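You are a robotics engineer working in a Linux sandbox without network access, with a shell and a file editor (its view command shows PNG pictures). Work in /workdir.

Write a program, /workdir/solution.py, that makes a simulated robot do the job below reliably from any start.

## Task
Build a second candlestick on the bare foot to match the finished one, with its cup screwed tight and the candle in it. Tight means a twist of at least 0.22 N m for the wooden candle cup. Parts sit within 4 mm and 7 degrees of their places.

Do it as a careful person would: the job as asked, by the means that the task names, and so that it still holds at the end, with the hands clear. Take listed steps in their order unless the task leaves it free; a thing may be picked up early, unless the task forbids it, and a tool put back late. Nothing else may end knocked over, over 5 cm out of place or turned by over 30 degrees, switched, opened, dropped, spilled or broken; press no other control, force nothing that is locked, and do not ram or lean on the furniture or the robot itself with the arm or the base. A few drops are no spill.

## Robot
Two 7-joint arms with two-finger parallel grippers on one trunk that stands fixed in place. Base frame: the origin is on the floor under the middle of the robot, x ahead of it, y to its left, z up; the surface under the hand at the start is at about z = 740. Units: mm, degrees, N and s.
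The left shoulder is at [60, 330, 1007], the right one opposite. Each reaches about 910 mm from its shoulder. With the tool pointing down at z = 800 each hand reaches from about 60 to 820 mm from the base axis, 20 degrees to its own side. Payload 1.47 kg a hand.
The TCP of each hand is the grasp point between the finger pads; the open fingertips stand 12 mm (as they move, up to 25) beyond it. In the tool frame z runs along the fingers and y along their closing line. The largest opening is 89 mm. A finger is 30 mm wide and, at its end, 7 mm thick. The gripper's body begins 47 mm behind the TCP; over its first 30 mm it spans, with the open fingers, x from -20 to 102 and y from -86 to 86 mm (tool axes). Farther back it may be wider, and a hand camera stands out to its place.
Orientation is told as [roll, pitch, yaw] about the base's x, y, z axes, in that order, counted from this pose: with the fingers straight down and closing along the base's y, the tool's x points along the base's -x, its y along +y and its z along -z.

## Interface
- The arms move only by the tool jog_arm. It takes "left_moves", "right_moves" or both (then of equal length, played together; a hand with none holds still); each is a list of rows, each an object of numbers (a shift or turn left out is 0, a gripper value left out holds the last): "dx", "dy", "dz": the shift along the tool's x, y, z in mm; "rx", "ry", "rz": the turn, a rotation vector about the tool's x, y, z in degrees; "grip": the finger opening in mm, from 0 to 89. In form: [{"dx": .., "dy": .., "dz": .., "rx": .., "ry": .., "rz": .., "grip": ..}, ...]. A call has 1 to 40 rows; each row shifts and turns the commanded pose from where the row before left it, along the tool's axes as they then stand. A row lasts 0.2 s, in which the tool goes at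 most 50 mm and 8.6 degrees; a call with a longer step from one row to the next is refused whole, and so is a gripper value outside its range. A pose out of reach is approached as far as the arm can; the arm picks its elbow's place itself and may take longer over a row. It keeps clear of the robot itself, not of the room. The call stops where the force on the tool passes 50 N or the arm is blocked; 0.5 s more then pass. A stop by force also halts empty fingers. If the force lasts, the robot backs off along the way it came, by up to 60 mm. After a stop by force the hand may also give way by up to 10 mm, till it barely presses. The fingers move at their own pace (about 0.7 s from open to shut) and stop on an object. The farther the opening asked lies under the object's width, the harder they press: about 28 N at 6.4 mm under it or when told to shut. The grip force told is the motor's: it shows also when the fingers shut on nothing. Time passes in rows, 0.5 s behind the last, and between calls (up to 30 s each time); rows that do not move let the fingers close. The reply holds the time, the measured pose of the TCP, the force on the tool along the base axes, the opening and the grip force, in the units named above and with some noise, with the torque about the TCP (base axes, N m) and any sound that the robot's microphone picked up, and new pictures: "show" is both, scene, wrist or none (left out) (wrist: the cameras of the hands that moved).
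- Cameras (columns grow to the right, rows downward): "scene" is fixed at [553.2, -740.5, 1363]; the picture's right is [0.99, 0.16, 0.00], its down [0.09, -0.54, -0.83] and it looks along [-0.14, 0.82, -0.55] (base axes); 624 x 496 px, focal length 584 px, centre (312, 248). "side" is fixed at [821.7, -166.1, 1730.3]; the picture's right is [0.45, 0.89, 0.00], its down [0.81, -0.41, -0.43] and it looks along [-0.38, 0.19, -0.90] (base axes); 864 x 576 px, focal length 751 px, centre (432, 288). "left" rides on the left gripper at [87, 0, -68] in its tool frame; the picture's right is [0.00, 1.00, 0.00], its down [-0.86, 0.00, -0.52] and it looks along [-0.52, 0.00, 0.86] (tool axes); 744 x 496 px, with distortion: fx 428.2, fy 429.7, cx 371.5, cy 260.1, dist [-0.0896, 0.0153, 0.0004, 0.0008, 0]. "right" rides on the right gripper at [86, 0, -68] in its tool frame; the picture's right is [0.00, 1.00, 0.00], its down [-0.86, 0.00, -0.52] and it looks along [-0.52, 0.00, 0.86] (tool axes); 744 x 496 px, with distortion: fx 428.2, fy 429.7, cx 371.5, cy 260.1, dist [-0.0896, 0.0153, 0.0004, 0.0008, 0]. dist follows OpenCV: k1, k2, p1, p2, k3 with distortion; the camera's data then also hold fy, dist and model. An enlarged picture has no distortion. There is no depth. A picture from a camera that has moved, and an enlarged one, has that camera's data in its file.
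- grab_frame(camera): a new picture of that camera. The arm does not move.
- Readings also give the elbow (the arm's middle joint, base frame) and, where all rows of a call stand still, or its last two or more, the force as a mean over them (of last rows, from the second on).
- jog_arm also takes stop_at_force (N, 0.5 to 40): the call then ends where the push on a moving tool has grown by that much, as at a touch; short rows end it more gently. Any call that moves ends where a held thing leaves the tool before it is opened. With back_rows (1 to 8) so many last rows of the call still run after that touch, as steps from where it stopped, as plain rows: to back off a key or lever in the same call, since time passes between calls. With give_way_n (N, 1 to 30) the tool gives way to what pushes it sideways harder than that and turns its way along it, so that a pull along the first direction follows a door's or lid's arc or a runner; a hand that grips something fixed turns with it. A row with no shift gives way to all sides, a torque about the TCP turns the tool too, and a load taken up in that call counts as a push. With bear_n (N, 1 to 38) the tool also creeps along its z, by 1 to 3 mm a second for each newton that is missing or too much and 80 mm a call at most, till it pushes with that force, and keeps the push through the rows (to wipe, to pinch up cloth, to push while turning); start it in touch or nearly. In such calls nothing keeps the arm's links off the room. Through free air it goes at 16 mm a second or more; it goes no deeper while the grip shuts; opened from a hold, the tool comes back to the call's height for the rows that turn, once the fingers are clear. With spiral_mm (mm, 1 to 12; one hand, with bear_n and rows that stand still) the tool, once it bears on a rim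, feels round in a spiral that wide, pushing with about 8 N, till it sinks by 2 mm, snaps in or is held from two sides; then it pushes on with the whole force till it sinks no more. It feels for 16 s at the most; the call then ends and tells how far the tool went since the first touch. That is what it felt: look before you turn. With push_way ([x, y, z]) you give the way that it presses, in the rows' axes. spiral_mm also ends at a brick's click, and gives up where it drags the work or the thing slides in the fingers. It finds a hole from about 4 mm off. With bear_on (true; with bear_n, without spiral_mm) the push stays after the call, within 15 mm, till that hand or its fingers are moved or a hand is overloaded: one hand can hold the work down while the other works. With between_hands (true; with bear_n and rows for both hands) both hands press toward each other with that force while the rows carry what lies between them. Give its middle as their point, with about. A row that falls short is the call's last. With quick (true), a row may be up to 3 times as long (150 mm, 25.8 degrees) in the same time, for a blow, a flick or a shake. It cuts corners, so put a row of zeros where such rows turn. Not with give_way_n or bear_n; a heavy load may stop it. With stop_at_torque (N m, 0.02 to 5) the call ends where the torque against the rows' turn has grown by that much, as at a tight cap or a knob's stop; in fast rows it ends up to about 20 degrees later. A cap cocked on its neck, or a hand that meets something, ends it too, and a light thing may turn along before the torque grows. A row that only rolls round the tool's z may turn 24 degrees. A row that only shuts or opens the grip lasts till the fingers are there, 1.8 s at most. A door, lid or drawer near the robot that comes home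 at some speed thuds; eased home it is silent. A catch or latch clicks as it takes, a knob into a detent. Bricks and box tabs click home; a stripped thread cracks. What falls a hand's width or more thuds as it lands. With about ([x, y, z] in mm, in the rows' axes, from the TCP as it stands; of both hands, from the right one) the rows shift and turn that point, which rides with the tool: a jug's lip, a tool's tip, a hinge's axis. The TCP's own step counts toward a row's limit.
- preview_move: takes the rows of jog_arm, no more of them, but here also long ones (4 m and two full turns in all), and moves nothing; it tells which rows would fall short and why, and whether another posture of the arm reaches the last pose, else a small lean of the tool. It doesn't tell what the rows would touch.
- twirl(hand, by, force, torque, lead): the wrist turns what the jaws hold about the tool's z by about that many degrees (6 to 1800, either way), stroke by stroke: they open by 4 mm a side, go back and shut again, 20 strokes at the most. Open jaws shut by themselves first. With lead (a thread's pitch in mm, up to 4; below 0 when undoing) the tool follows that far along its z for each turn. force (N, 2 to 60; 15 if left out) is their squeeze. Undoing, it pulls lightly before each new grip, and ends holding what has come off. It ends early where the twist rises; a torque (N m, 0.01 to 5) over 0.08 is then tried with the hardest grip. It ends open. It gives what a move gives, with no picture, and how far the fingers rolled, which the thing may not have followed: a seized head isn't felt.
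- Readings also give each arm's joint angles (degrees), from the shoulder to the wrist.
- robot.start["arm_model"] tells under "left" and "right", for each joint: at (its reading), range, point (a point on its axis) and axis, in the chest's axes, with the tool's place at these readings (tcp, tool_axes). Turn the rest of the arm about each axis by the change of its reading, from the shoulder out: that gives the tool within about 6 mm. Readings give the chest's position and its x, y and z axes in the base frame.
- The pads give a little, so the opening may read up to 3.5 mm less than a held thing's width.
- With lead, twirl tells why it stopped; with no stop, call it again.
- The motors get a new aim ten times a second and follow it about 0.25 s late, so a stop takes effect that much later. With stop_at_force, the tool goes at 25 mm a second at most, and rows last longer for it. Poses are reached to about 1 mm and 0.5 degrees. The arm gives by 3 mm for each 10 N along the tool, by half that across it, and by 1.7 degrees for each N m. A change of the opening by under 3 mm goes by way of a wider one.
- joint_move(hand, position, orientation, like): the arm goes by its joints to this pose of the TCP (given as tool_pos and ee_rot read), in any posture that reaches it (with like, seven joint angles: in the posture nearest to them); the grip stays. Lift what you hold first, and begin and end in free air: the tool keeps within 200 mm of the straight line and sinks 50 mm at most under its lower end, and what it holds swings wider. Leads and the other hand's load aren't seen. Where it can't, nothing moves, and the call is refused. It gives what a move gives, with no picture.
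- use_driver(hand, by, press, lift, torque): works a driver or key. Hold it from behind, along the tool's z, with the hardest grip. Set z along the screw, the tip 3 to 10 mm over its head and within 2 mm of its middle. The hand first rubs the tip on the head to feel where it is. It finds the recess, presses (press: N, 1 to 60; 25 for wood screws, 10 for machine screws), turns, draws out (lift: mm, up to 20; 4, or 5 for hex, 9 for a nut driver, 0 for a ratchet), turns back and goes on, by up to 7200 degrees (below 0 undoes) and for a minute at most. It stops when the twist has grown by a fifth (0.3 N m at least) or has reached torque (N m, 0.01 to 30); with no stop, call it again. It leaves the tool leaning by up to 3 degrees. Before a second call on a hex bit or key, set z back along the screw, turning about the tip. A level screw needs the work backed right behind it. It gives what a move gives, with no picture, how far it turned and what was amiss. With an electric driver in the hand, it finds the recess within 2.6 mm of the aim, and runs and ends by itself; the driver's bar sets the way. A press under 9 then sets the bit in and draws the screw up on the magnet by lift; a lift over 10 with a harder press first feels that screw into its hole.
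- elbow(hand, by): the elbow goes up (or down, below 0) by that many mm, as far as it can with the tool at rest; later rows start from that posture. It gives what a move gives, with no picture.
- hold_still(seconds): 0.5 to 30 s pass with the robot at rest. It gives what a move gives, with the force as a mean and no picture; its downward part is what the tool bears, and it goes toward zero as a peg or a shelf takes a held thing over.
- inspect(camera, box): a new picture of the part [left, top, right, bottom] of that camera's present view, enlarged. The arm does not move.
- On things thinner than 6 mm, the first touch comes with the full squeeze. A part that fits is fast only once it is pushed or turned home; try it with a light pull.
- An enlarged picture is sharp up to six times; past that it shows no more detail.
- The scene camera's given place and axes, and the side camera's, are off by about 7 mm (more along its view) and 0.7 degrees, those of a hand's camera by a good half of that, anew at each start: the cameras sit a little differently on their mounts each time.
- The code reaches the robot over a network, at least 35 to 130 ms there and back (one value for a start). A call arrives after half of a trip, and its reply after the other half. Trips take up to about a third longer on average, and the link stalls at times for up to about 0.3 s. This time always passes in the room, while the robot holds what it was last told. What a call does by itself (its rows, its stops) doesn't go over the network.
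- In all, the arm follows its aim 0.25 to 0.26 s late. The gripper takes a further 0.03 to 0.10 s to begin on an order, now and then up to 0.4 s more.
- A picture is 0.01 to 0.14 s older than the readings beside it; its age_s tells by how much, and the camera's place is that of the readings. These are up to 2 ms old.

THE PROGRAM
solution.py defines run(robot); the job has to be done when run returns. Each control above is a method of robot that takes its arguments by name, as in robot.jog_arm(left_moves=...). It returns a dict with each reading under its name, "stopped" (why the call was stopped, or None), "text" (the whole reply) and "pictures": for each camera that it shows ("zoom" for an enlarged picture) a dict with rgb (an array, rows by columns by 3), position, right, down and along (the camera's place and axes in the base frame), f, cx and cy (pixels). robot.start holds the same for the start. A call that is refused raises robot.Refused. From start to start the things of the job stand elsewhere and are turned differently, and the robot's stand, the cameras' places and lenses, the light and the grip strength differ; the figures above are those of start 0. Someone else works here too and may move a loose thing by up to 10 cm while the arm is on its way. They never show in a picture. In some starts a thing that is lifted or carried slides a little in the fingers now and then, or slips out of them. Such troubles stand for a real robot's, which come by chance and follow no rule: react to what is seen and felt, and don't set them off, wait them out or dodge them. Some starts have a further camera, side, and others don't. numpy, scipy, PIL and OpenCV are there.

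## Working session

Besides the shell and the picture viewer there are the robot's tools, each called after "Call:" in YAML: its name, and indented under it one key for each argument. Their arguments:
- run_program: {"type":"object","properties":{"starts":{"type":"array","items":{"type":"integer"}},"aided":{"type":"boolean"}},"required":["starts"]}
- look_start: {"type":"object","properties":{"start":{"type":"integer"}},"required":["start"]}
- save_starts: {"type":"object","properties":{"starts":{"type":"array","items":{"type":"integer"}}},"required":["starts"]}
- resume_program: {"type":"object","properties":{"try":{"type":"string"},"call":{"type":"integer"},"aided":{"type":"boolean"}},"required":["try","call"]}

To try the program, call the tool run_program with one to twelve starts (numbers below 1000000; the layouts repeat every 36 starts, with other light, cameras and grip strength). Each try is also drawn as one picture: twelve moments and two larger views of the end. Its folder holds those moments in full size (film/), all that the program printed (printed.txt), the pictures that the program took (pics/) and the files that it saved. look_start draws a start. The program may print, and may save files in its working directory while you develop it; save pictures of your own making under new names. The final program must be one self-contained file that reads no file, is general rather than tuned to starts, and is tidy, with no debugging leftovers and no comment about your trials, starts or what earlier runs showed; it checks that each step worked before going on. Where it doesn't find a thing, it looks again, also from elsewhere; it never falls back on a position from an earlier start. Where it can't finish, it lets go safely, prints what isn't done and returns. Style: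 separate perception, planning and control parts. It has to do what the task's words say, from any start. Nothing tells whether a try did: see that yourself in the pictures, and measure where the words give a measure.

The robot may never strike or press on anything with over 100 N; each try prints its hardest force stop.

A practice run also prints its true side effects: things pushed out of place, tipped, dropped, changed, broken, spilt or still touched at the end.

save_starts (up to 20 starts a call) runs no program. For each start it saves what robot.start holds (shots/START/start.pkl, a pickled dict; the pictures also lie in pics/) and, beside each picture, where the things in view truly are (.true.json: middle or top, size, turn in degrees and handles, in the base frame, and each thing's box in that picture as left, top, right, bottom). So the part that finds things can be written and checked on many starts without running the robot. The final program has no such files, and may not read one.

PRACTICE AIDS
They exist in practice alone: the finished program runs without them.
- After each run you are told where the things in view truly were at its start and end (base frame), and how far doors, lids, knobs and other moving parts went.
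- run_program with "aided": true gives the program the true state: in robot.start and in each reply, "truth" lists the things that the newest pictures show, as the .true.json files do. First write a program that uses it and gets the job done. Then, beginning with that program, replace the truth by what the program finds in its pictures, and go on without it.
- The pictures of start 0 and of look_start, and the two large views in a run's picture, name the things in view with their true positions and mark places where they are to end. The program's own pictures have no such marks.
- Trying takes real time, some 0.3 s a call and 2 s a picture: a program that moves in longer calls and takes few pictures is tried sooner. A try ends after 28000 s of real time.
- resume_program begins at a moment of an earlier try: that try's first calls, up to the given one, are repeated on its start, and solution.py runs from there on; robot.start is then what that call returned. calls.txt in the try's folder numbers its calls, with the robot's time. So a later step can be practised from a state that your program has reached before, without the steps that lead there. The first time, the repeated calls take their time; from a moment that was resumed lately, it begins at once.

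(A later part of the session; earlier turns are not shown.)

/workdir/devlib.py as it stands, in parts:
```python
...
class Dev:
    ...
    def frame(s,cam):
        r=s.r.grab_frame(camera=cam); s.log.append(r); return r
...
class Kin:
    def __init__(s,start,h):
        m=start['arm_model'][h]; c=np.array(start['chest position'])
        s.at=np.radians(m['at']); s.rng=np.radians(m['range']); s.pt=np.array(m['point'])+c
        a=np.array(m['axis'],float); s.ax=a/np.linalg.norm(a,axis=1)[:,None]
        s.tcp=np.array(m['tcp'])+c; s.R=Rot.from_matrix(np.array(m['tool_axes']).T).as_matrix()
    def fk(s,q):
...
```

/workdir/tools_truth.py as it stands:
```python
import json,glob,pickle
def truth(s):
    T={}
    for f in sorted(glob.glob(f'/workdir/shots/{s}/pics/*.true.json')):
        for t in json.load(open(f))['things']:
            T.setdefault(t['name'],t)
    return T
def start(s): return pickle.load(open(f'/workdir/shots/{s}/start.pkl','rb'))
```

Call:
run_program:
  starts: [0]
  aided: true

```text
start 0: the program ran to its end; ended at 66 s after 40 calls; force stops 0; side effects: none; picture: runs/009_start0/film.png
truly, at the start (base frame, mm): candlestick foot middle [596.0, 72.0, 840.0], turned 93.0 degrees; boxwood ring middle [798.0, 161.0, 748.0], turned -39.0 degrees; turned bell middle [426.0, -200.0, 750.0], turned -64.0 degrees; long twist middle [387.0, 185.0, 771.0], turned 81.0 degrees; wooden bead middle [508.0, 250.0, 753.0], turned -7.0 degrees; short twist middle [576.0, -104.0, 759.0], turned -95.0 degrees; wooden collar middle [470.0, 105.0, 746.0], turned 114.0 degrees; small pillar candle middle [728.0, -6.0, 777.0], turned 127.0 degrees; wooden candle cup middle [595.0, 188.0, 756.0], turned -14.0 degrees
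truly, at the end (base frame, mm): candlestick foot middle [596.0, 72.0, 840.0], turned 93.0 degrees; boxwood ring middle [798.0, 161.0, 748.0], turned -39.0 degrees; turned bell middle [426.0, -200.0, 750.0], turned -64.0 degrees; long twist middle [387.0, 185.0, 771.0], turned 81.0 degrees; wooden bead middle [508.0, 250.0, 753.0], turned -7.0 degrees; short twist middle [576.0, -104.0, 759.0], turned -95.0 degrees; wooden collar middle [470.0, 105.0, 746.0], turned 114.0 degrees; small pillar candle middle [728.0, -6.0, 777.0], turned 127.0 degrees; wooden candle cup middle [595.0, 188.0, 756.0], turned -14.0 degrees; wood stain tin middle [918.0, -240.0, 799.0], turned -70.0 degrees; finished candlestick middle [848.0, 0.0, 881.0], turned -90.0 degrees
jmove right [0.1 0.4 0.1] want [  11.   24.    0.  108.   -0.   47. -134.] got [8.9, 24.5, 1.8, 108.1, -0.7, 47.6, -134.2] dt 1.5 None
0 88.6 z 12.2 model 12.12 [-1.07, -0.12, 2.34] [0.0, 0.0, -34.9]
0 69.8 z 18.8 model 18.5 [0.04, -0.24, 2.23] [0.0, -0.1, -35.0]
0 55.1 z 22.2 model 21.73 [-0.6, -0.4, 2.28] [0.0, 0.0, -35.1]
0 45.1 z 23.3 model 23.26 [-0.6, -0.16, 1.9] [0.0, 0.0, -35.1]
0 24.8 z 25.1 model 24.85 [0.51, -0.04, 1.77] [0.0, 0.0, -35.1]
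0 9.8 z 25.2 model 24.81 [-0.7, -0.23, 2.55] [0.0, 0.0, -34.6]
move right [ 600. -230.  830.] err [-1.6 -1.1 -3.2] 0.3 stop None F [-0.9, 0.5, 0.7] open 9.8 J [6.6, 24.4, 4.2, 109.1, -2.4, 46.3, -132.9]
jmove right [ 0.  -0.1 -0.1] want [ 17.  18.  -0. 125. -74.  32. -64.] got [17.4, 18.5, -0.3, 124.6, -74.0, 31.8, -64.1] dt 2.3 None
40 88.9 z 19.1 model 18.85 [0.22, 0.06, 1.86] [0.0, -40.2, -34.9]
40 70.1 z 24.1 model 23.73 [0.0, -0.07, 2.16] [0.0, -39.9, -34.9]
40 54.8 z 26.6 model 26.33 [-0.32, 0.32, 2.37] [0.0, -40.0, -34.9]
40 44.8 z 27.8 model 27.49 [-0.45, -0.54, 2.56] [0.0, -40.0, -34.9]
40 25.6 z 28.9 model 28.64 [-0.36, -0.36, 2.24] [0.1, -40.2, -35.4]
40 8.6 z 28.9 model 28.59 [-0.66, -0.21, 2.38] [0.0, -40.2, -34.8]
move right [ 600. -230.  830.] err [-0.5 -2.   0.2] 0.42 stop None F [0.0, 0.2, 0.0] open 8.6 J [16.8, 18.2, -0.3, 125.0, -74.3, 31.1, -64.1]
```

```bash
mkdir -p /workdir/src; cd /workdir/src; cat > a_head.py <<'E'
"""Build a second candlestick on the bare foot, to match the finished one.

Perception fits the outlines of turned parts to pictures, planning chooses grasps and
collision-free postures, and control moves the hands and checks every step.
Lengths are in mm and forces in N; positions are in the base frame unless noted.
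"""
import itertools
import math
from dataclasses import dataclass, field

import cv2
import numpy as np
from scipy import ndimage
from scipy.spatial.transform import Rotation

UP = np.array([0.0, 0.0, 1.0])
TOOL_DOWN = np.diag([-1.0, 1.0, -1.0])
TABLE_Z = 740.0
HANDS = ("left", "right")


class Setback(Exception):
    """A step did not go as planned; it is worth looking again and retrying."""


class GiveUp(Exception):
    """The job cannot be finished."""


def unit(vector):
    return vector / np.maximum(np.linalg.norm(vector, axis=-1, keepdims=True), 1e-12)


def turn(rotation_vector):
    return Rotation.from_rotvec(rotation_vector).as_matrix()


def angle_between(a, b):
    return math.degrees(math.acos(np.clip(unit(a) @ unit(b), -1.0, 1.0)))


def tool_rotation(heading, lean):
    """Tool axes for fingers that lean towards a heading, with the camera below them."""
    return Rotation.from_euler("ZY", [heading, -lean], degrees=True).as_matrix() @ TOOL_DOWN


E
cat > b_parts.py <<'E'
# --------------------------------------------------------------------------------------
# The things of the job
# --------------------------------------------------------------------------------------

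@dataclass(frozen=True, eq=False)
class Shape:
    """A turned part: its profile as (radius, height) from the bottom round to the top."""
    name: str
    colour: str
    profile: tuple
    width: float = 0.0
    pad_height: float = 0.0

    @property
    def radius(self):
        return max(r for r, _ in self.profile)

    @property
    def height(self):
        return max(z for _, z in self.profile)


def cyl(r, h):
    return ((0, 0), (r, 0), (r, h), (0, h))


FOOT = Shape("foot", "wood", ((0, 0), (60, 0), (60, 14), (27, 14), (27, 28), (4, 28), (4, 199.5), (0, 199.5)), 54, 16)
RING = Shape("ring", "green", cyl(49, 17), 18, 2.5)
BELL = Shape("bell", "wood", cyl(26, 20), 52, 1.0)
LONG = Shape("long twist", "wood", cyl(20, 62), 40, 20)
BEAD = Shape("bead", "cream", cyl(25, 26), 50, 2.5)
SHORT = Shape("short twist", "wood", cyl(20, 38), 40, 4)
COLLAR = Shape("collar", "pink", cyl(24, 12), 48, 1.0)
CUP = Shape("cup", "wood", cyl(27.5, 32), 55, 10)
CANDLE = Shape("candle", "wax", cyl(22.5, 75), 45, 35)
TIN = Shape("tin", "label", cyl(54, 118))
DISC_TOP, BOSS_TOP, ROD_TOP, ROD_RADIUS = 14.0, 28.0, 199.5, 4.0
RING_MIDDLE = 40.0


E
cat > e_plan.py <<'E'
# --------------------------------------------------------------------------------------
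# Planning
# --------------------------------------------------------------------------------------

def fingertip(opening):
    """How far the fingertips stand beyond the TCP; they swing on an arc as they close."""
    sine = 0.645 - (89.0 - opening) / 110.0
    return 12.3 + 55.0 * (math.sqrt(1.0 - sine * sine) - 0.7644)


def gripper_balls(opening):
    """Balls (x, y, z, radius) in the tool frame that cover the hand above its pads' ends."""
    tip, half = fingertip(opening), opening / 2.0
    balls = []
    for side in (-1, 1):
        balls += [(x, side * (half + 3.5), tip - back, 4.5)
                  for x in (-11.5, -4, 4, 11.5) for back in (4.5, 12, 20, 28, 35)]
        balls += [(0, side * (half + 8), tip - back, 9) for back in (16, 28)]
        balls += [(0, side * (half + 14), tip - 46, 15), (0, side * (half + 28), tip - 60, 13),
                  (0, side * (half / 2 + 42), tip - 82, 14), (0, side * 48, -168, 12)]
        for y in (12, 36):
            balls += [(-8, side * y, -60, 13), (15, side * y, -60, 13), (2, side * y, -84, 26)]
        balls += [(0, side * 22, -112, 34), (0, side * 16, -140, 38)]
        balls += [(x, side * 12, z, 8) for x in (-48, -38) for z in (-94, -105, -116)]
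    balls += [(54, 0, -114, 9), (70, 0, -103, 9), (90, 0, -86, 21), (0, 0, -175, 42),
              (0, 0, -215, 48), (0, 0, -260, 52)]
    return np.array(balls, float)


def clearance(centres, radii, posts):
    """Least gap between balls (..., n, 3) and upright posts (x, y, radius, bottom, top)."""
    if not len(posts):
        return np.full(centres.shape[:-2], np.inf)
    centres = centres[..., None, :].astype(np.float32)
    posts = np.asarray(posts, np.float32)
    across = np.hypot(centres[..., 0] - posts[:, 0], centres[..., 1] - posts[:, 1]) - posts[:, 2]
    along = np.maximum(centres[..., 2] - posts[:, 4], posts[:, 3] - centres[..., 2])
    gap = np.hypot(np.maximum(across, 0), np.maximum(along, 0))
    gap += np.minimum(np.maximum(across, along), 0)
    return (gap.min(-1) - radii).min(-1)


class ArmModel:
    """Kinematics of one arm, for many postures at once (joint angles in degrees)."""

    STRETCHED_ELBOW = 23.0

    def __init__(self, description, chest):
        self.zero = np.array(description["at"], float)
        self.limits = np.array(description["range"], float)
        self.points = np.array(description["point"], float) + chest
        self.axes = unit(np.array(description["axis"], float))
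        self.tcp = np.array(description["tcp"], float) + chest
        self.tool_axes = Rotation.from_matrix(np.array(description["tool_axes"]).T).as_matrix()
        self.shoulder = self.points[1]
        self.side = 1.0 if self.shoulder[1] > 0 else -1.0

    def forward(self, postures):
        """TCP, tool axes, and each joint's point and axis."""
        angles = np.radians(np.atleast_2d(postures) - self.zero)
        rotation = np.tile(np.eye(3), (len(angles), 1, 1))
        shift = np.zeros((len(angles), 3))
        points, axes = [], []
        for point, axis, angle in zip(self.points, self.axes, angles.T):
            points.append(rotation @ point + shift)
            axes.append(rotation @ axis)
            cross = np.cross(np.eye(3), axis)
            angle = angle[:, None, None]
            rotation = rotation @ (np.eye(3) + np.sin(angle) * cross
                                   + (1 - np.cos(angle)) * (cross @ cross))
            shift = points[-1] - rotation @ point
        return (rotation @ self.tcp + shift, rotation @ self.tool_axes,
                np.stack(points, 1), np.stack(axes, 1))

    def solve(self, positions, rotations, seeds, steps=30):
        """Postures for tool poses, keeping each seed's upper-arm roll; and which were found."""
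        postures = np.array(np.atleast_2d(seeds), float)
        free = [0, 1, 3, 4, 5, 6]
        for _ in range(steps):
            tcp, axes_now, points, axes = self.forward(postures)
            twist = Rotation.from_matrix(rotations @ axes_now.transpose(0, 2, 1)).as_rotvec()
            error = np.hstack([(positions - tcp) / 300.0, twist])
            miss = np.linalg.norm(error, axis=1)
            if miss.max() < 1e-4:
                break
            jacobian = np.concatenate([np.cross(axes, tcp[:, None] - points) / 300.0, axes], 2)[:, free]
            damping = (1e-5 + 0.02 * miss ** 2)[:, None, None] * np.eye(6)
            step = np.degrees(np.linalg.solve(jacobian @ jacobian.transpose(0, 2, 1) + damping,
                                              jacobian @ error[..., None])[..., 0])
            postures[:, free] += step / np.maximum(1.0, np.abs(step).max(1, keepdims=True) / 30.0)
            postures[:, 3] = np.maximum(postures[:, 3], self.STRETCHED_ELBOW + 3.0)
        return postures, miss < 2e-3

    def bearing(self, position):
        """Heading from the shoulder to a position."""
        offset = np.asarray(position)[..., :2] - self.shoulder[:2]
        return np.degrees(np.arctan2(offset[..., 1], offset[..., 0]))

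    def postures_for(self, positions, rotations, rolls=(0.0, -35.0, 35.0)):
        """All the ways found to reach each pose: the pose's index and the posture."""
        index = np.tile(np.arange(len(positions)), 2 * len(rolls))
        seeds = np.tile([0.0, 25.0, 0.0, 105.0, 0.0, 55.0, 0.0], (len(index), 1))
        seeds[:, 2] = np.repeat(rolls, 2 * len(positions))
        seeds[:, 0] = self.axes[0, 2] * (self.bearing(positions[index]) - self.bearing(
            self.forward(seeds)[2][:, 4]))
        flipped = (np.arange(len(index)) // len(positions)) % 2 == 1
        _, tool, _, axes = self.forward(seeds)
        wanted = rotations[index][:, :, 2]
        hinge = unit(np.cross(axes[:, 4], wanted)) * np.sign(
            np.sum(np.cross(axes[:, 4], tool[:, :, 2]) * axes[:, 5], 1, keepdims=True))
        hinge[flipped] *= -1
        seeds[:, 4] = self._turn_onto(axes[:, 5], hinge, axes[:, 4])
        _, tool, _, axes = self.forward(seeds)
        seeds[:, 5] += self._turn_onto(tool[:, :, 2], wanted, axes[:, 5])
        _, tool, _, axes = self.forward(seeds)
        seeds[:, 6] += self._turn_onto(tool[:, :, 0], rotations[index][:, :, 0], axes[:, 6])
        postures, found = self.solve(positions[index], rotations[index], seeds)
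        postures = (postures + 180.0) % 360.0 - 180.0
        found &= self.slack(postures) > 0
        return index[found], postures[found]

    @staticmethod
    def _turn_onto(start, end, axis):
        return np.degrees(np.arctan2(np.sum(np.cross(start, end) * axis, 1), np.sum(start * end, 1)))

    def slack(self, postures):
        """Degrees left before a joint's limit or a singular posture."""
        to_limits = np.minimum(postures - self.limits[:, 0], self.limits[:, 1] - postures).min(-1)
        return np.minimum.reduce([to_limits - 4.0, postures[..., 3] - self.STRETCHED_ELBOW - 8.0,
                                  np.abs(postures[..., 5]) - 8.0])

    def balls(self, postures, hand_balls):
        """Centres and radii of the balls that cover the hand, then the wrist and forearm."""
        tcp, tool, points, axes = self.forward(postures)
        hand = tcp[:, None] + hand_balls[:, :3] @ tool.transpose(0, 2, 1)
        elbow, wrist, hinge = points[:, 3], points[:, 4], axes[:, 5]
        arm = [wrist - 35 * hinge, wrist + 35 * hinge]
        arm += [wrist + share * (elbow - wrist) for share in (0.25, 0.5, 0.75, 1.0)]
        radii = np.r_[hand_balls[:, 3], 62, 62, 75, 80, 85, 85]
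        return np.concatenate([hand, np.stack(arm, 1)], 1), radii


@dataclass
class Grasp:
    """How a hand holds a part: its lean, and the part's base point in the tool frame."""
    shape: Shape
    lean: float
    anchor: np.ndarray
    gape: float

    @classmethod
    def on(cls, shape, lean, side=0.0):
        """The part's axis runs through the pads' lowest corner, or their middle if upright."""
        axes, tip = tool_rotation(0.0, lean), fingertip(shape.width)
        corner = np.array([15.0 * np.sign(lean), side * RING_MIDDLE, tip])
        camera_low = min((axes @ point)[2] for point in ((95, 0, -70), (107, 0, -90)))
        pad_height = max(shape.pad_height, (axes @ corner)[2] - camera_low + 10.0)
        anchor = corner + axes.T @ np.array([np.sign(lean), 0.0, -pad_height])
        fits = pad_height <= max(shape.pad_height, shape.height - 14.0 if shape.height > 35 else 0)
        return cls(shape, lean, anchor, min(89.0, shape.width + 24.0)) if fits else None

    def tool_pose(self, base, heading):
        rotation = tool_rotation(heading, self.lean)
        return base - rotation @ self.anchor, rotation

    def load_balls(self):
        """Balls in the tool frame that cover the held part."""
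        up = tool_rotation(0.0, self.lean).T @ UP
        radius = self.shape.radius
        return np.array([(*(self.anchor + up * z), radius + 2.0)
                         for z in np.linspace(0.5, 1.0, 3) * max(self.shape.height - radius / 2, radius)])


@dataclass
class Stance:
    """A heading and the postures at the top and bottom of a straight way down."""
    heading: float
    top: np.ndarray
    cost: float


class Planner:
    """Chooses postures and routes for one arm among upright posts."""

    TRANSIT_GAP = 22.0

    def __init__(self, model):
        self.model = model
        own_base = (*model.shoulder[:2], 70.0, TABLE_Z, model.shoulder[2] + 70.0)
        self.fixed_posts = [own_base, (40.0, 0.0, 45.0, TABLE_Z, 2000.0)]
        self.parked = np.array([-25.0, -36.0, 0.0, 128.0, 0.0, 88.0, -120.0])

    def posts_of_arm(self, posture):
        centres, radii = self.model.balls(posture, np.array([(0, 0, -30, 90), (40, 0, -110, 90),
                                                             (0, 0, -220, 70)], float))
        return [(x, y, r, z - r, z + r) for (x, y, z), r in zip(centres[0], radii)]

    def gaps(self, postures, hand_balls, posts):
        """Least gap of the hand, and of the arm, to the posts; the arm's also to the table."""
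        centres, radii = self.model.balls(postures, hand_balls)
        count = len(hand_balls)
        hand = clearance(centres[:, :count], radii[:count], list(posts) + self.fixed_posts)
        arm = np.minimum(clearance(centres[:, count:], radii[count:], list(posts) + self.fixed_posts[1:]),
                         clearance(centres[:, count:count + 2], radii[count:count + 2], self.fixed_posts[:1]))
        return hand, np.minimum(arm, (centres[:, count:, 2] - radii[count:]).min(1) - TABLE_Z)

    def stances(self, grasp, base, rise, opening, posts, least_gap=4.0, headings=None):
        """Ways to bring the grasp straight down onto a base point from a height, best first."""
        bearing = self.model.bearing(base) + (180.0 if grasp.lean < 0 else 0.0)
        if headings is None:
            headings = bearing + np.arange(-110.0, 111.0, 10.0)
        poses = [grasp.tool_pose(base, heading) for heading in headings]
        positions, rotations = (np.array(part) for part in zip(*poses))
        hand_balls = gripper_balls(opening)
        centres = positions[:, None] + hand_balls[:, :3] @ rotations.transpose(0, 2, 1)
        hand_gap = clearance(centres, hand_balls[:, 3], list(posts) + self.fixed_posts)
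        clear = np.flatnonzero(hand_gap >= least_gap)
        if not len(clear):
            return []
        index, postures = self.model.postures_for(positions[clear], rotations[clear])
        index = clear[index]
        slack, arm_gap = np.full((2, len(index)), np.inf)
        swing = np.zeros(len(index))
        for height in np.linspace(0.0, rise, 2 + int(rise // 45)) if len(index) else ():
            raised, found = self.model.solve(positions[index] + height * UP, rotations[index], postures, 8)
            swing = np.maximum(swing, np.abs(raised - postures).max(1))
            postures = raised
            slack = np.minimum(slack, np.where(found, self.model.slack(postures), -1.0))
            arm_gap = np.minimum(arm_gap, self.gaps(postures, hand_balls[-1:], posts)[1])
        good = (slack > 0) & (arm_gap > 8.0) & (swing < 35.0)
        off_bearing = np.abs(np.asarray(headings)[index] - bearing)
        cost = (np.maximum(0.0, 22.0 - hand_gap[index]) * 0.25 + np.maximum(0.0, 22.0 - slack) * 0.2
                + np.maximum(0.0, 45.0 - arm_gap) * 0.05 + np.abs(postures[:, 2]) * 0.02 + swing * 0.04
                + np.maximum(0.0, off_bearing - 60.0) * 0.02 + (postures[:, 5] < 0) * 2.0)
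        return sorted((Stance(headings[index[i]], postures[i], cost[i]) for i in np.flatnonzero(good)),
                      key=lambda stance: stance.cost)

    def route(self, start, goal, hand_balls, posts):
        """Postures that lead from start to goal with room to spare, or None."""
        def gap_along(*postures):
            line = np.vstack([np.linspace(a, b, 2 + int(np.abs(b - a).max() / 3.0))
                              for a, b in zip(postures, postures[1:])])
            centres, radii = self.model.balls(line, hand_balls)
            over_table = (centres[..., 2] - radii).min() - TABLE_Z
            return min(np.minimum(*self.gaps(line, hand_balls, posts)).min(), over_table)

        needed = min(self.TRANSIT_GAP, gap_along(start, start) - 2.0, gap_along(goal, goal) - 2.0)
        if gap_along(start, goal) >= needed:
            return [goal]
        ends = np.array([start, goal])
        positions, rotations, _, _ = self.model.forward(ends)
        for height, back in ((60, 0), (120, 0), (180, 0), (120, 80), (240, 80), (240, 160), (320, 160)):
            inward = unit((self.model.shoulder - positions) * [1, 1, 0])
            raised, found = self.model.solve(positions + height * UP + back * inward, rotations, ends)
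            found &= self.model.slack(raised) > -3.0
            for keep in ([0], [1], [0, 1]):
                if found[keep].all() and gap_along(start, *raised[keep], goal) >= needed:
                    return [*raised[keep], goal]
        folded = ends.copy()
        folded[:, 1:4] = self.parked[1:4]
        if gap_along(start, *folded, goal) >= needed:
            return [*folded, goal]
        return None


E
cat > ../t_plan.py <<'E'
import time,sys
exec(''.join(open(f'/workdir/src/{f}.py').read() for f in ('a_head','b_parts','e_plan')))
from tools_truth import *
NM={'candlestick foot':FOOT,'boxwood ring':RING,'turned bell':BELL,'long twist':LONG,'wooden bead':BEAD,'short twist':SHORT,'wooden collar':COLLAR,'small pillar candle':CANDLE,'wooden candle cup':CUP}
for s in range(36):
    st=start(s); T=truth(s); t0=time.time()
    PL={h:Planner(ArmModel(st['arm_model'][h],np.array(st['chest position']))) for h in HANDS}
    pos={NM[n]:np.r_[t['centre'][:2],740.] for n,t in T.items() if n in NM}
    fixed=[]
    if 'finished candlestick' in T:
        c=T['finished candlestick']['centre']; fixed+=[(c[0],c[1],60,740,775),(c[0],c[1],30,740,1025)]
    f=pos.pop(FOOT); z=28; out=[]
    for sh in (RING,BELL,LONG,BEAD,SHORT,COLLAR,CUP,CANDLE):
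        p=pos.pop(sh)
        posts=fixed+[(q[0],q[1],o.radius,740,740+o.height) for o,q in pos.items()]
        rod=[(f[0],f[1],4,740,939.5)]
        footp=[(f[0],f[1],60,740,757),(f[0],f[1],28,740,740+z)]+rod
        seat=z if sh is not CANDLE else 207
        best=None; anypick=False
        for h in HANDS:
            other=PL['left' if h=='right' else 'right']; op=other.posts_of_arm(other.parked)
            for lean in ((40,50) if sh is not CUP else (0,)):
              for side in ((-1,1) if sh is RING else (0,)):
                g=Grasp.on(sh,lean,side)
                if g is None: continue
                A=PL[h].stances(g,p,100,g.gape,posts+footp+op)
                if not A: continue
                anypick=True
                B=PL[h].stances(g,f+UP*seat,max(225-seat,40),sh.width+8,posts+op+(rod if sh not in (CUP,CANDLE) else []))
                if B and (best is None or A[0].cost+B[0].cost<best[0]): best=(A[0].cost+B[0].cost,h[0],lean)
        if best is None:
            ok=[(h[0],l) for h in HANDS for l in (-30,-45,-58) for g in [Grasp.on(sh,l,1 if sh is RING else 0)] if g and PL[h].stances(g,p,60,g.gape,posts+footp)]
            out.append(f'**{sh.name[:5]}:{anypick}{ok[:2]}')
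        else: out.append(f'{sh.name[:4]}:{best[1]}{best[2]}/{best[0]:.0f}')
        if sh is not RING: z+=sh.height
    print(s,' '.join(out),round(time.time()-t0,1))
E
cd ..; python3 t_plan.py
```

```text
0 ring:l40/5 bell:l40/1 long:r40/1 bead:r40/0 shor:r40/1 coll:r40/0 cup:l0/0 cand:r40/0 5.4
1 ring:r40/5 bell:r40/1 long:r40/1 bead:r40/0 shor:l40/1 coll:r40/0 cup:l0/1 cand:l40/0 5.8
2 ring:l40/5 bell:l40/1 long:l40/1 bead:l40/0 shor:l50/2 coll:l40/0 **cup:True[('l', -30), ('l', -45)] cand:r50/0 5.9
3 ring:l40/5 bell:l40/2 long:l40/1 bead:r40/0 shor:r40/1 coll:r40/0 cup:r0/0 cand:l40/0 5.7
4 ring:l40/5 bell:r40/3 long:r40/1 bead:l40/1 shor:r40/1 coll:r40/0 **cup:True[('l', -30), ('l', -45)] cand:l40/0 6.1
5 ring:l40/5 bell:r40/1 long:r40/1 bead:l40/0 shor:l40/1 coll:l40/0 cup:l0/1 cand:l40/0 5.6
6 ring:r40/5 bell:r40/1 long:r40/1 bead:l40/0 shor:r40/1 coll:l40/0 cup:l0/0 cand:l40/0 6.9
7 ring:l40/5 bell:r40/1 long:l40/1 bead:l40/0 shor:r40/1 coll:l40/0 cup:r0/3 cand:l40/0 5.8
8 ring:r40/5 bell:r40/1 long:r40/1 bead:r40/1 shor:l40/1 coll:r40/0 cup:r0/2 cand:r40/0 5.9
9 ring:l40/5 bell:l40/1 long:l50/2 bead:l40/0 shor:r40/1 coll:r40/0 cup:r0/0 cand:l40/0 5.7
10 ring:r40/5 bell:r40/2 long:r40/1 bead:r40/0 shor:r40/1 coll:l40/0 cup:r0/0 cand:r40/0 5.7
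11 ring:l40/5 bell:l40/1 long:r40/1 bead:r40/0 shor:r40/1 coll:l40/0 cup:r0/3 cand:l40/0 6.6
12 ring:l40/5 bell:l40/1 long:r40/1 bead:l40/0 shor:l50/1 coll:l40/0 **cup:True[('r', -30), ('r', -45)] cand:r40/0 7.1
13 ring:l40/6 bell:l40/1 long:r40/1 bead:r40/0 shor:r40/1 coll:l40/0 cup:r0/0 cand:r40/0 5.7
14 ring:l40/5 bell:l40/1 long:l50/1 bead:l40/1 shor:l40/1 coll:l40/1 cup:r0/0 cand:r40/0 7.1
15 ring:l40/5 bell:l40/1 long:l40/1 bead:l40/0 shor:r40/3 coll:r40/0 cup:r0/0 cand:r40/0 7.1
16 ring:l40/5 bell:r40/4 long:l50/1 bead:l40/1 shor:l40/1 coll:r40/0 cup:l0/1 cand:r50/0 6.6
17 ring:l40/6 bell:l40/1 long:l40/1 bead:r40/0 shor:r40/1 coll:l40/0 **cup:True[('l', -30), ('l', -45)] cand:l50/1 7.1
18 ring:l40/5 bell:r40/2 long:l50/1 bead:r40/0 shor:r40/1 coll:r40/0 cup:l0/0 cand:l40/0 8.1
19 ring:r40/5 bell:r40/1 long:r40/1 bead:r40/1 shor:r40/1 coll:r40/0 cup:r0/1 cand:r50/0 7.2
20 ring:l40/5 bell:r40/2 long:r40/1 bead:l40/0 shor:r40/1 coll:l40/0 cup:r0/0 cand:r50/0 6.7
21 ring:r40/5 bell:l40/1 long:r40/1 bead:r40/0 shor:r40/1 coll:l40/0 cup:r0/3 cand:l40/0 7.2
22 ring:l40/5 bell:r40/2 long:l50/1 bead:l40/0 shor:l40/1 coll:r40/0 **cup:True[('l', -30), ('l', -45)] cand:l40/0 8.5
23 ring:l40/5 bell:l40/1 long:r40/1 bead:r40/0 shor:r40/2 coll:r40/0 cup:r0/0 cand:r40/0 7.9
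24 ring:l40/5 bell:l40/1 long:r40/1 bead:l40/1 shor:l40/1 coll:r40/0 **cup:False[('l', -30), ('l', -45)] cand:l40/0 6.6
25 ring:l40/5 bell:r40/2 long:r40/1 bead:l40/1 shor:r40/1 coll:r40/0 cup:r0/1 cand:l40/0 6.6
26 ring:l40/5 bell:r40/2 long:l40/1 bead:l40/1 shor:l40/1 coll:l40/0 cup:l0/1 cand:r40/0 6.7
27 ring:r40/5 bell:r40/2 long:r40/1 bead:l40/0 shor:l40/1 coll:l40/0 cup:r0/0 cand:l40/0 6.8
28 ring:l40/5 bell:l40/1 long:r40/1 bead:r40/0 shor:r40/1 coll:l40/0 cup:r0/4 cand:l40/0 6.9
29 ring:l40/5 bell:l40/1 long:l50/1 bead:l40/0 shor:l40/1 coll:l40/0 **cup:True[('l', -30), ('l', -45)] cand:r50/0 7.3
30 ring:l40/5 bell:r40/2 long:r40/1 bead:l40/1 shor:r40/2 coll:r40/0 cup:r0/1 cand:r40/0 6.0
31 ring:l40/5 bell:r40/1 long:r40/1 bead:r40/0 **short:False[] coll:r40/0 cup:r0/2 cand:r40/0 7.0
32 ring:r40/5 bell:r40/3 long:l40/1 bead:l40/2 shor:l40/1 coll:r40/0 **cup:True[('l', -45), ('l', -58)] cand:l40/0 8.5
33 ring:r40/5 bell:r40/1 long:r40/1 bead:r40/1 shor:l40/1 coll:l40/0 **cup:True[('l', -30), ('l', -45)] cand:r40/0 8.6
34 ring:l40/5 bell:l40/2 long:r40/2 bead:l40/1 shor:l40/1 coll:l40/1 cup:r0/0 cand:r40/0 6.7
35 ring:l40/5 bell:r40/1 long:l40/1 bead:l40/0 shor:l40/1 coll:r40/0 **cup:True[('l', -30), ('l', -45)] cand:r40/0 7.9
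```

```bash
cd /workdir/src; cat > f_hand.py <<'E'
# --------------------------------------------------------------------------------------
# Control
# --------------------------------------------------------------------------------------

class Link:
    """Calls the robot and keeps its newest readings."""

    def __init__(self, robot):
        self.robot = robot
        self.readings = dict(robot.start)

    def call(self, control, **arguments):
        try:
            reply = getattr(self.robot, control)(**arguments)
        except self.robot.Refused as refusal:
            raise Setback(f"{control} was refused: {refusal}") from refusal
        self.readings.update(reply)
        return reply


class Hand:
    """Moves one arm and its gripper."""

    def __init__(self, link, name):
        self.link, self.name = link, name
        self.model = ArmModel(link.readings["arm_model"][name], np.array(link.readings["chest position"]))
        self.planner = Planner(self.model)
        self.grasp = None

    def reading(self, what):
        return np.array(self.link.readings[f"{self.name}_{what}"], float)

    @property
    def position(self):
        return self.reading("tool_pos")

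    @property
    def rotation(self):
        return Rotation.from_euler("xyz", self.reading("ee_rot"), degrees=True).as_matrix() @ TOOL_DOWN

    @property
    def posture(self):
        return self.reading("joint angles")

    @property
    def opening(self):
        return float(self.reading("opening"))

    def balls(self):
        balls = gripper_balls(self.opening)
        return np.vstack([balls, self.grasp.load_balls()]) if self.grasp else balls

    def jog(self, rows, **options):
        """Plays rows and returns why they were stopped, if they were."""
        for first in range(0, len(rows), 40):
            stopped = self.link.call("jog_arm", **{f"{self.name}_moves": rows[first:first + 40]},
                                     **options)["stopped"]
            if stopped:
                return stopped
        return None

    def glide(self, position, rotation=None, step=25.0, **options):
        """Goes straight to a pose in rows of about the given step."""
        start = self.rotation
        shift = position - self.position
        twist = np.zeros(3) if rotation is None else Rotation.from_matrix(start.T @ rotation).as_rotvec()
        count = max(1, math.ceil(np.linalg.norm(shift) / step), math.ceil(np.linalg.norm(twist) / 0.12))
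        rows = []
        for row in range(count):
            values = np.r_[(start @ turn(twist * row / count)).T @ shift, np.degrees(twist)] / count
            rows.append(dict(zip(("dx", "dy", "dz", "rx", "ry", "rz"), values.tolist())))
        return self.jog(rows, **options)

    def settle(self, position, rotation, tolerance=0.5, **options):
        """Corrects the pose until it reads right."""
        for _ in range(6):
            stopped = self.glide(position, rotation, **options)
            miss = (self.position - position) * [1.0, 1.0, 0.7]
            if stopped or np.linalg.norm(miss) < tolerance * 1.3:
                return stopped
        return None

    def press(self, force, rows=4, **options):
        """Creeps straight down until the tool bears with the force."""
        return self.jog([{"dz": 0.0}] * rows, bear_n=force, push_way=(self.rotation.T @ -UP).tolist(),
                        **options)

    def grip(self, opening):
        self.jog([{"grip": float(np.clip(opening, 0.0, 89.0))}])

    def travel(self, goal, posts):
        """Goes to a posture by a route that clears the posts."""
        route = self.planner.route(self.posture, goal, self.balls(), posts)
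        if route is None:
            raise Setback(f"no free route for the {self.name} arm")
        for leg_end in route:
            start = self.posture
            count = max(1, math.ceil(np.abs(leg_end - start)[:4].max() / 30.0),
                        math.ceil(np.abs(leg_end - start)[4:].max() / 70.0))
            for posture in np.linspace(start, leg_end, count + 1)[1:]:
                position, rotation, _, _ = self.model.forward(posture)
                angles = Rotation.from_matrix(rotation[0] @ TOOL_DOWN).as_euler("xyz", degrees=True)
                stopped = self.link.call("joint_move", hand=self.name, position=position[0].tolist(),
                                         orientation=angles.tolist(), like=posture.tolist())["stopped"]
                if stopped:
                    raise Setback(f"the {self.name} arm was stopped on its way: {stopped}")


E
cd ..; cat > exp.py <<'E'
import pickle
NM={'candlestick foot':FOOT,'boxwood ring':RING,'turned bell':BELL,'long twist':LONG,'wooden bead':BEAD,'short twist':SHORT,'wooden collar':COLLAR,'small pillar candle':CANDLE,'wooden candle cup':CUP}
class LogLink(Link):
    log=[]
    def call(s,control,**a):
        r=super().call(control,**a)
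        if r.get('stopped'): print('     [',control,round(r.get('t',0),1),r['stopped'][:110],']')
        if r.get('pictures'): s.log.append((s.tag,{k:v for k,v in s.readings.items() if k!='arm_model'}))
        return r
class Aided:
    def __init__(s,robot):
        np.set_printoptions(precision=1,suppress=True,linewidth=150)
        s.link=LogLink(robot); s.link.tag='start'; s.H={h:Hand(s.link,h) for h in HANDS}; s.T={}; s.take(robot.start); s.done=[]; s.z=28
    def take(s,r):
        for t in r.get('truth',[]): s.T[t['name']]=t
    def look(s,cam,tag=''):
        s.link.tag=tag; s.take(s.link.call('grab_frame',camera=cam))
    def t(s,sh): return [s.T[n] for n in NM if NM[n] is sh][0]
    def base(s,sh):
        t=s.t(sh); return np.array([*t['centre'][:2],t['foot_top_z'][0]],float)
    def say(s,sh,tag): t=s.t(sh); print('   ',tag,sh.name,t['centre'],'tilt',t['tilt'],'yaw',t['yaw'],t['foot_top_z'])
    def posts(s,h,skip=(),foot=True):
        P=[]
        for n,t in s.T.items():
            c=t['centre']
            if n=='finished candlestick': P+=[(c[0],c[1],60,740,775),(c[0],c[1],30,740,1025)]
            elif NM.get(n) is FOOT:
                P+=[(c[0],c[1],4,740,939.5)]
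                if foot: P+=[(c[0],c[1],60,740,754),(c[0],c[1],27,740,768)]
            elif NM.get(n) not in skip and (foot or NM.get(n) not in s.done): P.append((c[0],c[1],t['size'][0]/2,*t['foot_top_z']))
        o=s.H['left' if h=='right' else 'right']
        return P+o.planner.posts_of_arm(o.planner.parked)
    def park(s,h):
        o=s.H['left' if h=='right' else 'right']
        P=s.posts(h)[:-9]+o.planner.posts_of_arm(o.posture)
        if np.abs(s.H[h].posture-s.H[h].planner.parked).max()>8: s.H[h].travel(s.H[h].planner.parked,P)
    def plan(s,sh,seat):
        best=None; f=s.base(FOOT)
        for h in HANDS:
            for lean in ((40,50) if sh is not CUP else (0,)):
                for side in ((-1,1) if sh is RING else (0,)):
                    g=Grasp.on(sh,lean,side)
                    if g is None: continue
                    A=s.H[h].planner.stances(g,s.base(sh),100,g.gape,s.posts(h,[sh]))
                    if not A: continue
                    P=s.posts(h,[sh],False)
                    if sh in (CUP,CANDLE): P=[p for p in P if p[2]!=4]
                    B=s.H[h].planner.stances(g,f+UP*seat,max(235-seat,45),sh.width+8,P)
                    for a in A[:8]:
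                        for b in B[:8]:
                            c=a.cost+b.cost+np.abs(a.top-b.top).max()*0.02+(lean==50)*2
                            if best is None or c<best[0]: best=(c,h,g,a,b)
        return best
    def pick(s,sh,h,g,a):
        H=s.H[h]; s.park('left' if h=='right' else 'right'); H.grip(g.gape)
        b0=s.base(sh)
        H.travel(a.top,s.posts(h))
        s.look('side'); 
        if np.linalg.norm(s.base(sh)-b0)>5: print('   MOVED',b0,s.base(sh)); return False
        p,R=g.tool_pose(s.base(sh),a.heading)
        H.glide(p+UP*55,R); s.look(h,'hover '+sh.name)
        if np.linalg.norm(s.base(sh)-b0)>5: print('   MOVED low',b0,s.base(sh)); H.glide(p+UP*100,R); return False
        H.glide(p+UP*8,R,stop_at_force=8); H.settle(p,R,0.6,stop_at_force=6)
        H.grip(0); H.grasp=g
        g.anchor=H.rotation.T@(s.base(sh)-H.position); 
        if sh is not RING: g.anchor[1]=0
        print('   held',H.opening,H.reading('grip_force'),g.anchor)
        H.glide(p+UP*100,R); s.look(h,'lifted '+sh.name); s.say(sh,'lifted'); 
        return True
    def stack(s,sh):
        seat={RING:25,CANDLE:207}.get(sh,s.z)
        for i in range(3):
            c,h,g,a,b=s.plan(sh,seat); print(sh.name,h,g.lean,round(a.heading),round(b.heading),a.top,b.top,'t',s.link.readings['t'])
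            if s.pick(sh,h,g,a): break
        H=s.H[h]
        H.travel(b.top,s.posts(h,[sh])); s.look('side'); s.say(sh,'over')
        f=s.base(FOOT)
        entry=199.5 if sh is not CANDLE else 219
        p,R=g.tool_pose(f+UP*(entry+12),b.heading)
        H.settle(p,R); s.look(h,'over '+sh.name); s.say(sh,'aligned')
        if H.opening<sh.width-6: print('LOST'); s.look('scene'); s.say(sh,'lost'); return False
        H.settle(p-UP*9,R)
        level=lambda:(H.position+H.rotation@g.anchor)[2]-740
        if sh is CUP: return H,g
        H.glide(p-UP*24,R,step=2,stop_at_force=3)
        if level()>entry-7:
            H.press(4,3,spiral_mm=4); print('   spiral',level())
        if level()>seat+8:
            q=H.position; q[2]=g.tool_pose(f+UP*(seat+6),b.heading)[0][2]
            H.glide(q,R,step=10,stop_at_force=8)
        H.glide(H.position-UP*(level()-seat+4),R,step=1.5,stop_at_force=3); print('   seat level',level())
        s.look(h,'seated '+sh.name); s.say(sh,'seated')
        H.grip(H.opening+9); H.grasp=None
        H.glide(H.position+UP*(entry+40-level()),R); s.look('side'); s.look('scene'); s.say(sh,'released'); s.say(FOOT,'')
        s.done.append(sh)
        if sh is not RING: s.z+=sh.height
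        return True
E
cat > exp2.py <<'E'
def run(robot):
    A=Aided(robot)
    try:
        for h in HANDS: A.park(h)
        for c in ('left','right','side','scene'): A.look(c,'parked')
        for sh in (RING,BELL,LONG,BEAD,SHORT,COLLAR):
            if not A.stack(sh): return
        A.stack(CUP)
    finally: pickle.dump(A.link.log,open('log.pkl','wb'))
E
cat src/a_head.py src/b_parts.py src/e_plan.py src/f_hand.py exp.py exp2.py > solution.py
```

```text
(no output)
```

Call:
run_program:
  starts: [1]
  aided: true

```text
start 1: the program ran to its end; ended at 114 s after 95 calls; force stops 0; side effects: none; picture: runs/010_start1/film.png
truly, at the start (base frame, mm): candlestick foot middle [633.0, 52.0, 840.0], turned 35.0 degrees; boxwood ring middle [387.0, -73.0, 748.0], turned -116.0 degrees; turned bell middle [451.0, -363.0, 750.0], turned -66.0 degrees; long twist middle [508.0, 42.0, 771.0], turned -20.0 degrees; wooden bead middle [556.0, 248.0, 753.0], turned -32.0 degrees; short twist middle [633.0, -155.0, 759.0], turned 159.0 degrees; wooden collar middle [378.0, 39.0, 746.0], turned -169.0 degrees; small pillar candle middle [428.0, -268.0, 777.0], turned 30.0 degrees; wooden candle cup middle [324.0, -189.0, 756.0], turned 92.0 degrees; finished candlestick middle [748.0, -150.0, 881.0], turned -90.0 degrees; wood stain tin middle [818.0, -390.0, 799.0], turned -70.0 degrees
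truly, at the end (base frame, mm): candlestick foot middle [633.0, 52.0, 840.0], turned 35.0 degrees; boxwood ring middle [630.0, 52.0, 762.0], turned -72.0 degrees; turned bell middle [633.0, 52.0, 780.0], turned -38.0 degrees; long twist middle [547.0, 26.0, 771.0], turned -26.0 degrees; wooden bead middle [556.0, 248.0, 753.0], turned -32.0 degrees; short twist middle [633.0, -155.0, 759.0], turned 159.0 degrees; wooden collar middle [378.0, 39.0, 746.0], turned -169.0 degrees; small pillar candle middle [428.0, -268.0, 777.0], turned 30.0 degrees; wooden candle cup middle [324.0, -189.0, 756.0], turned 92.0 degrees; finished candlestick middle [748.0, -150.0, 881.0], turned -90.0 degrees
ring left 40 -131 -86 [ 35.4  13.    0.  122.7  47.8  59.7  53.6] [ 15.8  13.9   0.  102.1  45.6  57.9  86.8] t 9.5
   held 15.2 28.0 [15.9 39.5 28.1]
    lifted ring [388.0, -71.0, 849.0] tilt 0 yaw -116.0 [840.0, 858.0]
    over ring [632.0, 51.0, 983.0] tilt 0 yaw -71.0 [974.0, 992.0]
    aligned ring [632.0, 53.0, 959.0] tilt 0 yaw -71.0 [950.0, 967.0]
     [ jog_arm 42.5 stopped in row 5 (left hand): the force on the tool changed by as much as was asked; the commanded pose now li ]
   seat level 26.44723361832189
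    seated ring [632.0, 53.0, 775.0] tilt 0 yaw -71.0 [766.0, 784.0]
    released ring [630.0, 53.0, 762.0] tilt 0 yaw -72.0 [754.0, 771.0]
     foot [633.0, 52.0, 840.0] tilt 0 yaw 35.0 [740.0, 939.0]
bell right 40 55 84 [-21.5  -8.1   0.  149.8  60.2  46.1  56.8] [24.6 27.3  0.  85.  43.4 53.3 98.6] t 45.9
   held 54.0 27.9 [14.6  0.  23.7]
    lifted bell [450.0, -363.0, 850.0] tilt 1 yaw -66.0 [840.0, 860.0]
    over bell [633.0, 52.0, 986.0] tilt 1 yaw -38.0 [975.0, 996.0]
    aligned bell [633.0, 52.0, 962.0] tilt 1 yaw -38.0 [952.0, 973.0]
     [ jog_arm 88.2 stopped in row 5 (right hand): the force on the tool changed by as much as was asked; the commanded pose now l ]
   seat level 30.006423859601455
    seated bell [633.0, 52.0, 780.0] tilt 1 yaw -38.0 [770.0, 791.0]
    released bell [633.0, 52.0, 780.0] tilt 0 yaw -38.0 [770.0, 790.0]
     foot [633.0, 52.0, 840.0] tilt 0 yaw 35.0 [740.0, 939.0]
long twist right 40 -20 -16 [ 51.   20.    0.  111.8 -54.6  48.3 -70.8] [  43.    26.5    0.    83.2  -42.2   55.5 -100.5] t 91.7
   held 0.0 22.8 [27.2  0.  40.9]
    lifted long twist [547.0, 26.0, 771.0] tilt 0 yaw -26.0 [740.0, 802.0]
    over long twist [547.0, 26.0, 771.0] tilt 0 yaw -26.0 [740.0, 802.0]
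    aligned long twist [547.0, 26.0, 771.0] tilt 0 yaw -26.0 [740.0, 802.0]
LOST
    lost long twist [547.0, 26.0, 771.0] tilt 0 yaw -26.0 [740.0, 802.0]
```

```bash
cd /workdir; cut -c1-200 $(ls -d runs/* | tail -1)/printed.txt
```

```text
ring left 40 -131 -86 [ 35.4  13.    0.  122.7  47.8  59.7  53.6] [ 15.8  13.9   0.  102.1  45.6  57.9  86.8] t 9.5
   held 15.2 28.0 [15.9 39.5 28.1]
    lifted ring [388.0, -71.0, 849.0] tilt 0 yaw -116.0 [840.0, 858.0]
    over ring [632.0, 51.0, 983.0] tilt 0 yaw -71.0 [974.0, 992.0]
    aligned ring [632.0, 53.0, 959.0] tilt 0 yaw -71.0 [950.0, 967.0]
     [ jog_arm 42.5 stopped in row 5 (left hand): the force on the tool changed by as much as was asked; the commanded pose now li ]
   seat level 26.44723361832189
    seated ring [632.0, 53.0, 775.0] tilt 0 yaw -71.0 [766.0, 784.0]
    released ring [630.0, 53.0, 762.0] tilt 0 yaw -72.0 [754.0, 771.0]
     foot [633.0, 52.0, 840.0] tilt 0 yaw 35.0 [740.0, 939.0]
bell right 40 55 84 [-21.5  -8.1   0.  149.8  60.2  46.1  56.8] [24.6 27.3  0.  85.  43.4 53.3 98.6] t 45.9
   held 54.0 27.9 [14.6  0.  23.7]
    lifted bell [450.0, -363.0, 850.0] tilt 1 yaw -66.0 [840.0, 860.0]
    over bell [633.0, 52.0, 986.0] tilt 1 yaw -38.0 [975.0, 996.0]
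    aligned bell [633.0, 52.0, 962.0] tilt 1 yaw -38.0 [952.0, 973.0]
     [ jog_arm 88.2 stopped in row 5 (right hand): the force on the tool changed by as much as was asked; the commanded pose now l ]
   seat level 30.006423859601455
    seated bell [633.0, 52.0, 780.0] tilt 1 yaw -38.0 [770.0, 791.0]
    released bell [633.0, 52.0, 780.0] tilt 0 yaw -38.0 [770.0, 790.0]
     foot [633.0, 52.0, 840.0] tilt 0 yaw 35.0 [740.0, 939.0]
long twist right 40 -20 -16 [ 51.   20.    0.  111.8 -54.6  48.3 -70.8] [  43.    26.5    0.    83.2  -42.2   55.5 -100.5] t 91.7
   held 0.0 22.8 [27.2  0.  40.9]
    lifted long twist [547.0, 26.0, 771.0] tilt 0 yaw -26.0 [740.0, 802.0]
    over long twist [547.0, 26.0, 771.0] tilt 0 yaw -26.0 [740.0, 802.0]
    aligned long twist [547.0, 26.0, 771.0] tilt 0 yaw -26.0 [740.0, 802.0]
LOST
    lost long twist [547.0, 26.0, 771.0] tilt 0 yaw -26.0 [740.0, 802.0]
```

View /workdir/runs/010_start1/film.png

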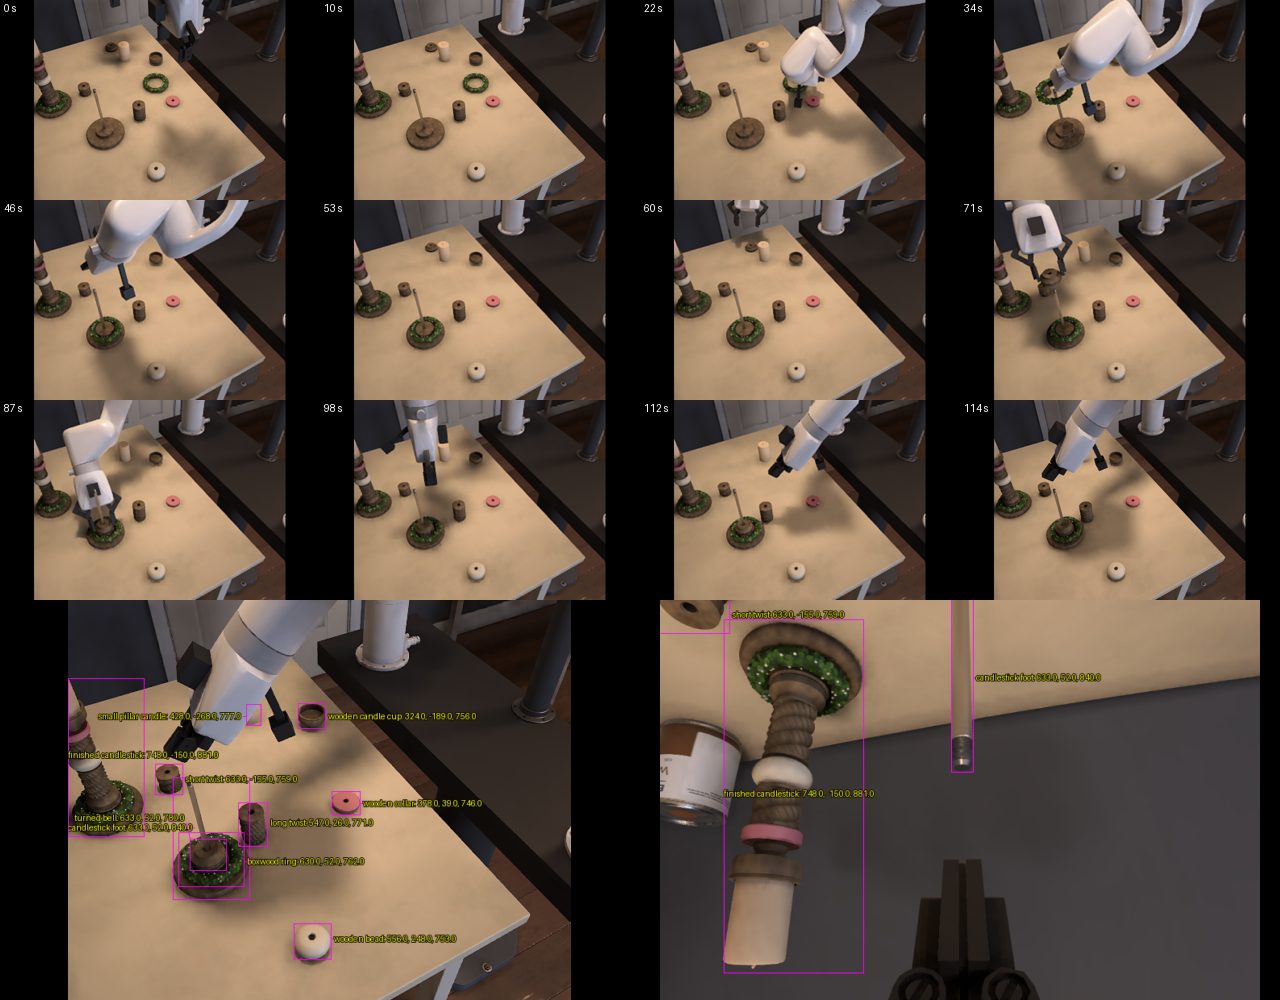

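```bash
cd /workdir; tail -22 runs/010_start1/calls.txt | tr '\n' ';'; python3 -c "
import pickle
for tag,r in pickle.load(open('runs/010_start1/log.pkl','rb'))[-12:]:
    print(tag,r['t'],list(r['pictures']),[(t['centre']) for t in r['truth'] if 'long' in t['name']],r['right_tool_pos'])
"
```

```text
74 91.8 s grab_frame;75 95.0 s jog_arm;76 95.9 s joint_move;77 97.8 s joint_move;78 99.7 s joint_move;79 101.6 s joint_move;80 101.7 s grab_frame;81 102.7 s jog_arm;82 102.7 s grab_frame;83 105.2 s jog_arm;84 106.1 s jog_arm;85 106.8 s jog_arm;86 107.6 s jog_arm;87 109.3 s jog_arm;88 110.7 s jog_arm;89 110.7 s grab_frame;90 111.7 s joint_move;91 113.0 s joint_move;92 113.1 s grab_frame;93 114.1 s jog_arm;94 114.2 s grab_frame;95 114.2 s grab_frame;lifted bell 67.3 ['right'] [[508.0, 42.0, 771.0]] [447.9, -366.3, 867.0]
 71.2 ['side'] [[508.0, 42.0, 771.0]] [633.3, 47.7, 1003.5]
over bell 73.7 ['right'] [[508.0, 42.0, 771.0]] [632.4, 47.8, 979.7]
seated bell 88.2 ['right'] [[508.0, 42.0, 771.0]] [632.9, 48.3, 797.5]
 91.7 ['side'] [[508.0, 42.0, 771.0]] [632.9, 48.1, 1006.6]
 91.7 ['scene'] [[508.0, 42.0, 771.0]] [632.9, 48.1, 1006.6]
 101.6 ['side'] [[508.0, 42.0, 771.0]] [503.2, 43.8, 888.4]
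hover long twist 102.7 ['right'] [[508.0, 42.0, 771.0]] [502.5, 44.3, 843.6]
lifted long twist 110.7 ['right'] [[547.0, 26.0, 771.0]] [502.2, 42.1, 888.1]
 113.0 ['side'] [[547.0, 26.0, 771.0]] [628.2, 53.4, 1022.3]
over long twist 114.1 ['right'] [[547.0, 26.0, 771.0]] [627.3, 53.7, 1000.2]
 114.1 ['scene'] [[547.0, 26.0, 771.0]] [627.3, 53.7, 1000.2]
```

```bash
cd /workdir; cat > exp2.py <<'E'
def run(robot):
    A=Aided(robot); H=A.H['right']
    A.look('right'); A.say(LONG,'start')
    g=Grasp.on(LONG,40); p,R=g.tool_pose(np.array([508,42,740.]),-19.7)
    print(H.position,p)
    for dz in (35,20,8,0):
        H.glide(p+UP*dz,R,stop_at_force=8); A.look('right'); A.say(LONG,str(dz))
    for o in (55,47,40):
        H.grip(o); A.look('right'); A.say(LONG,str(o))
E
cat src/a_head.py src/b_parts.py src/e_plan.py src/f_hand.py exp.py exp2.py > solution.py
```

```text
(no output)
```

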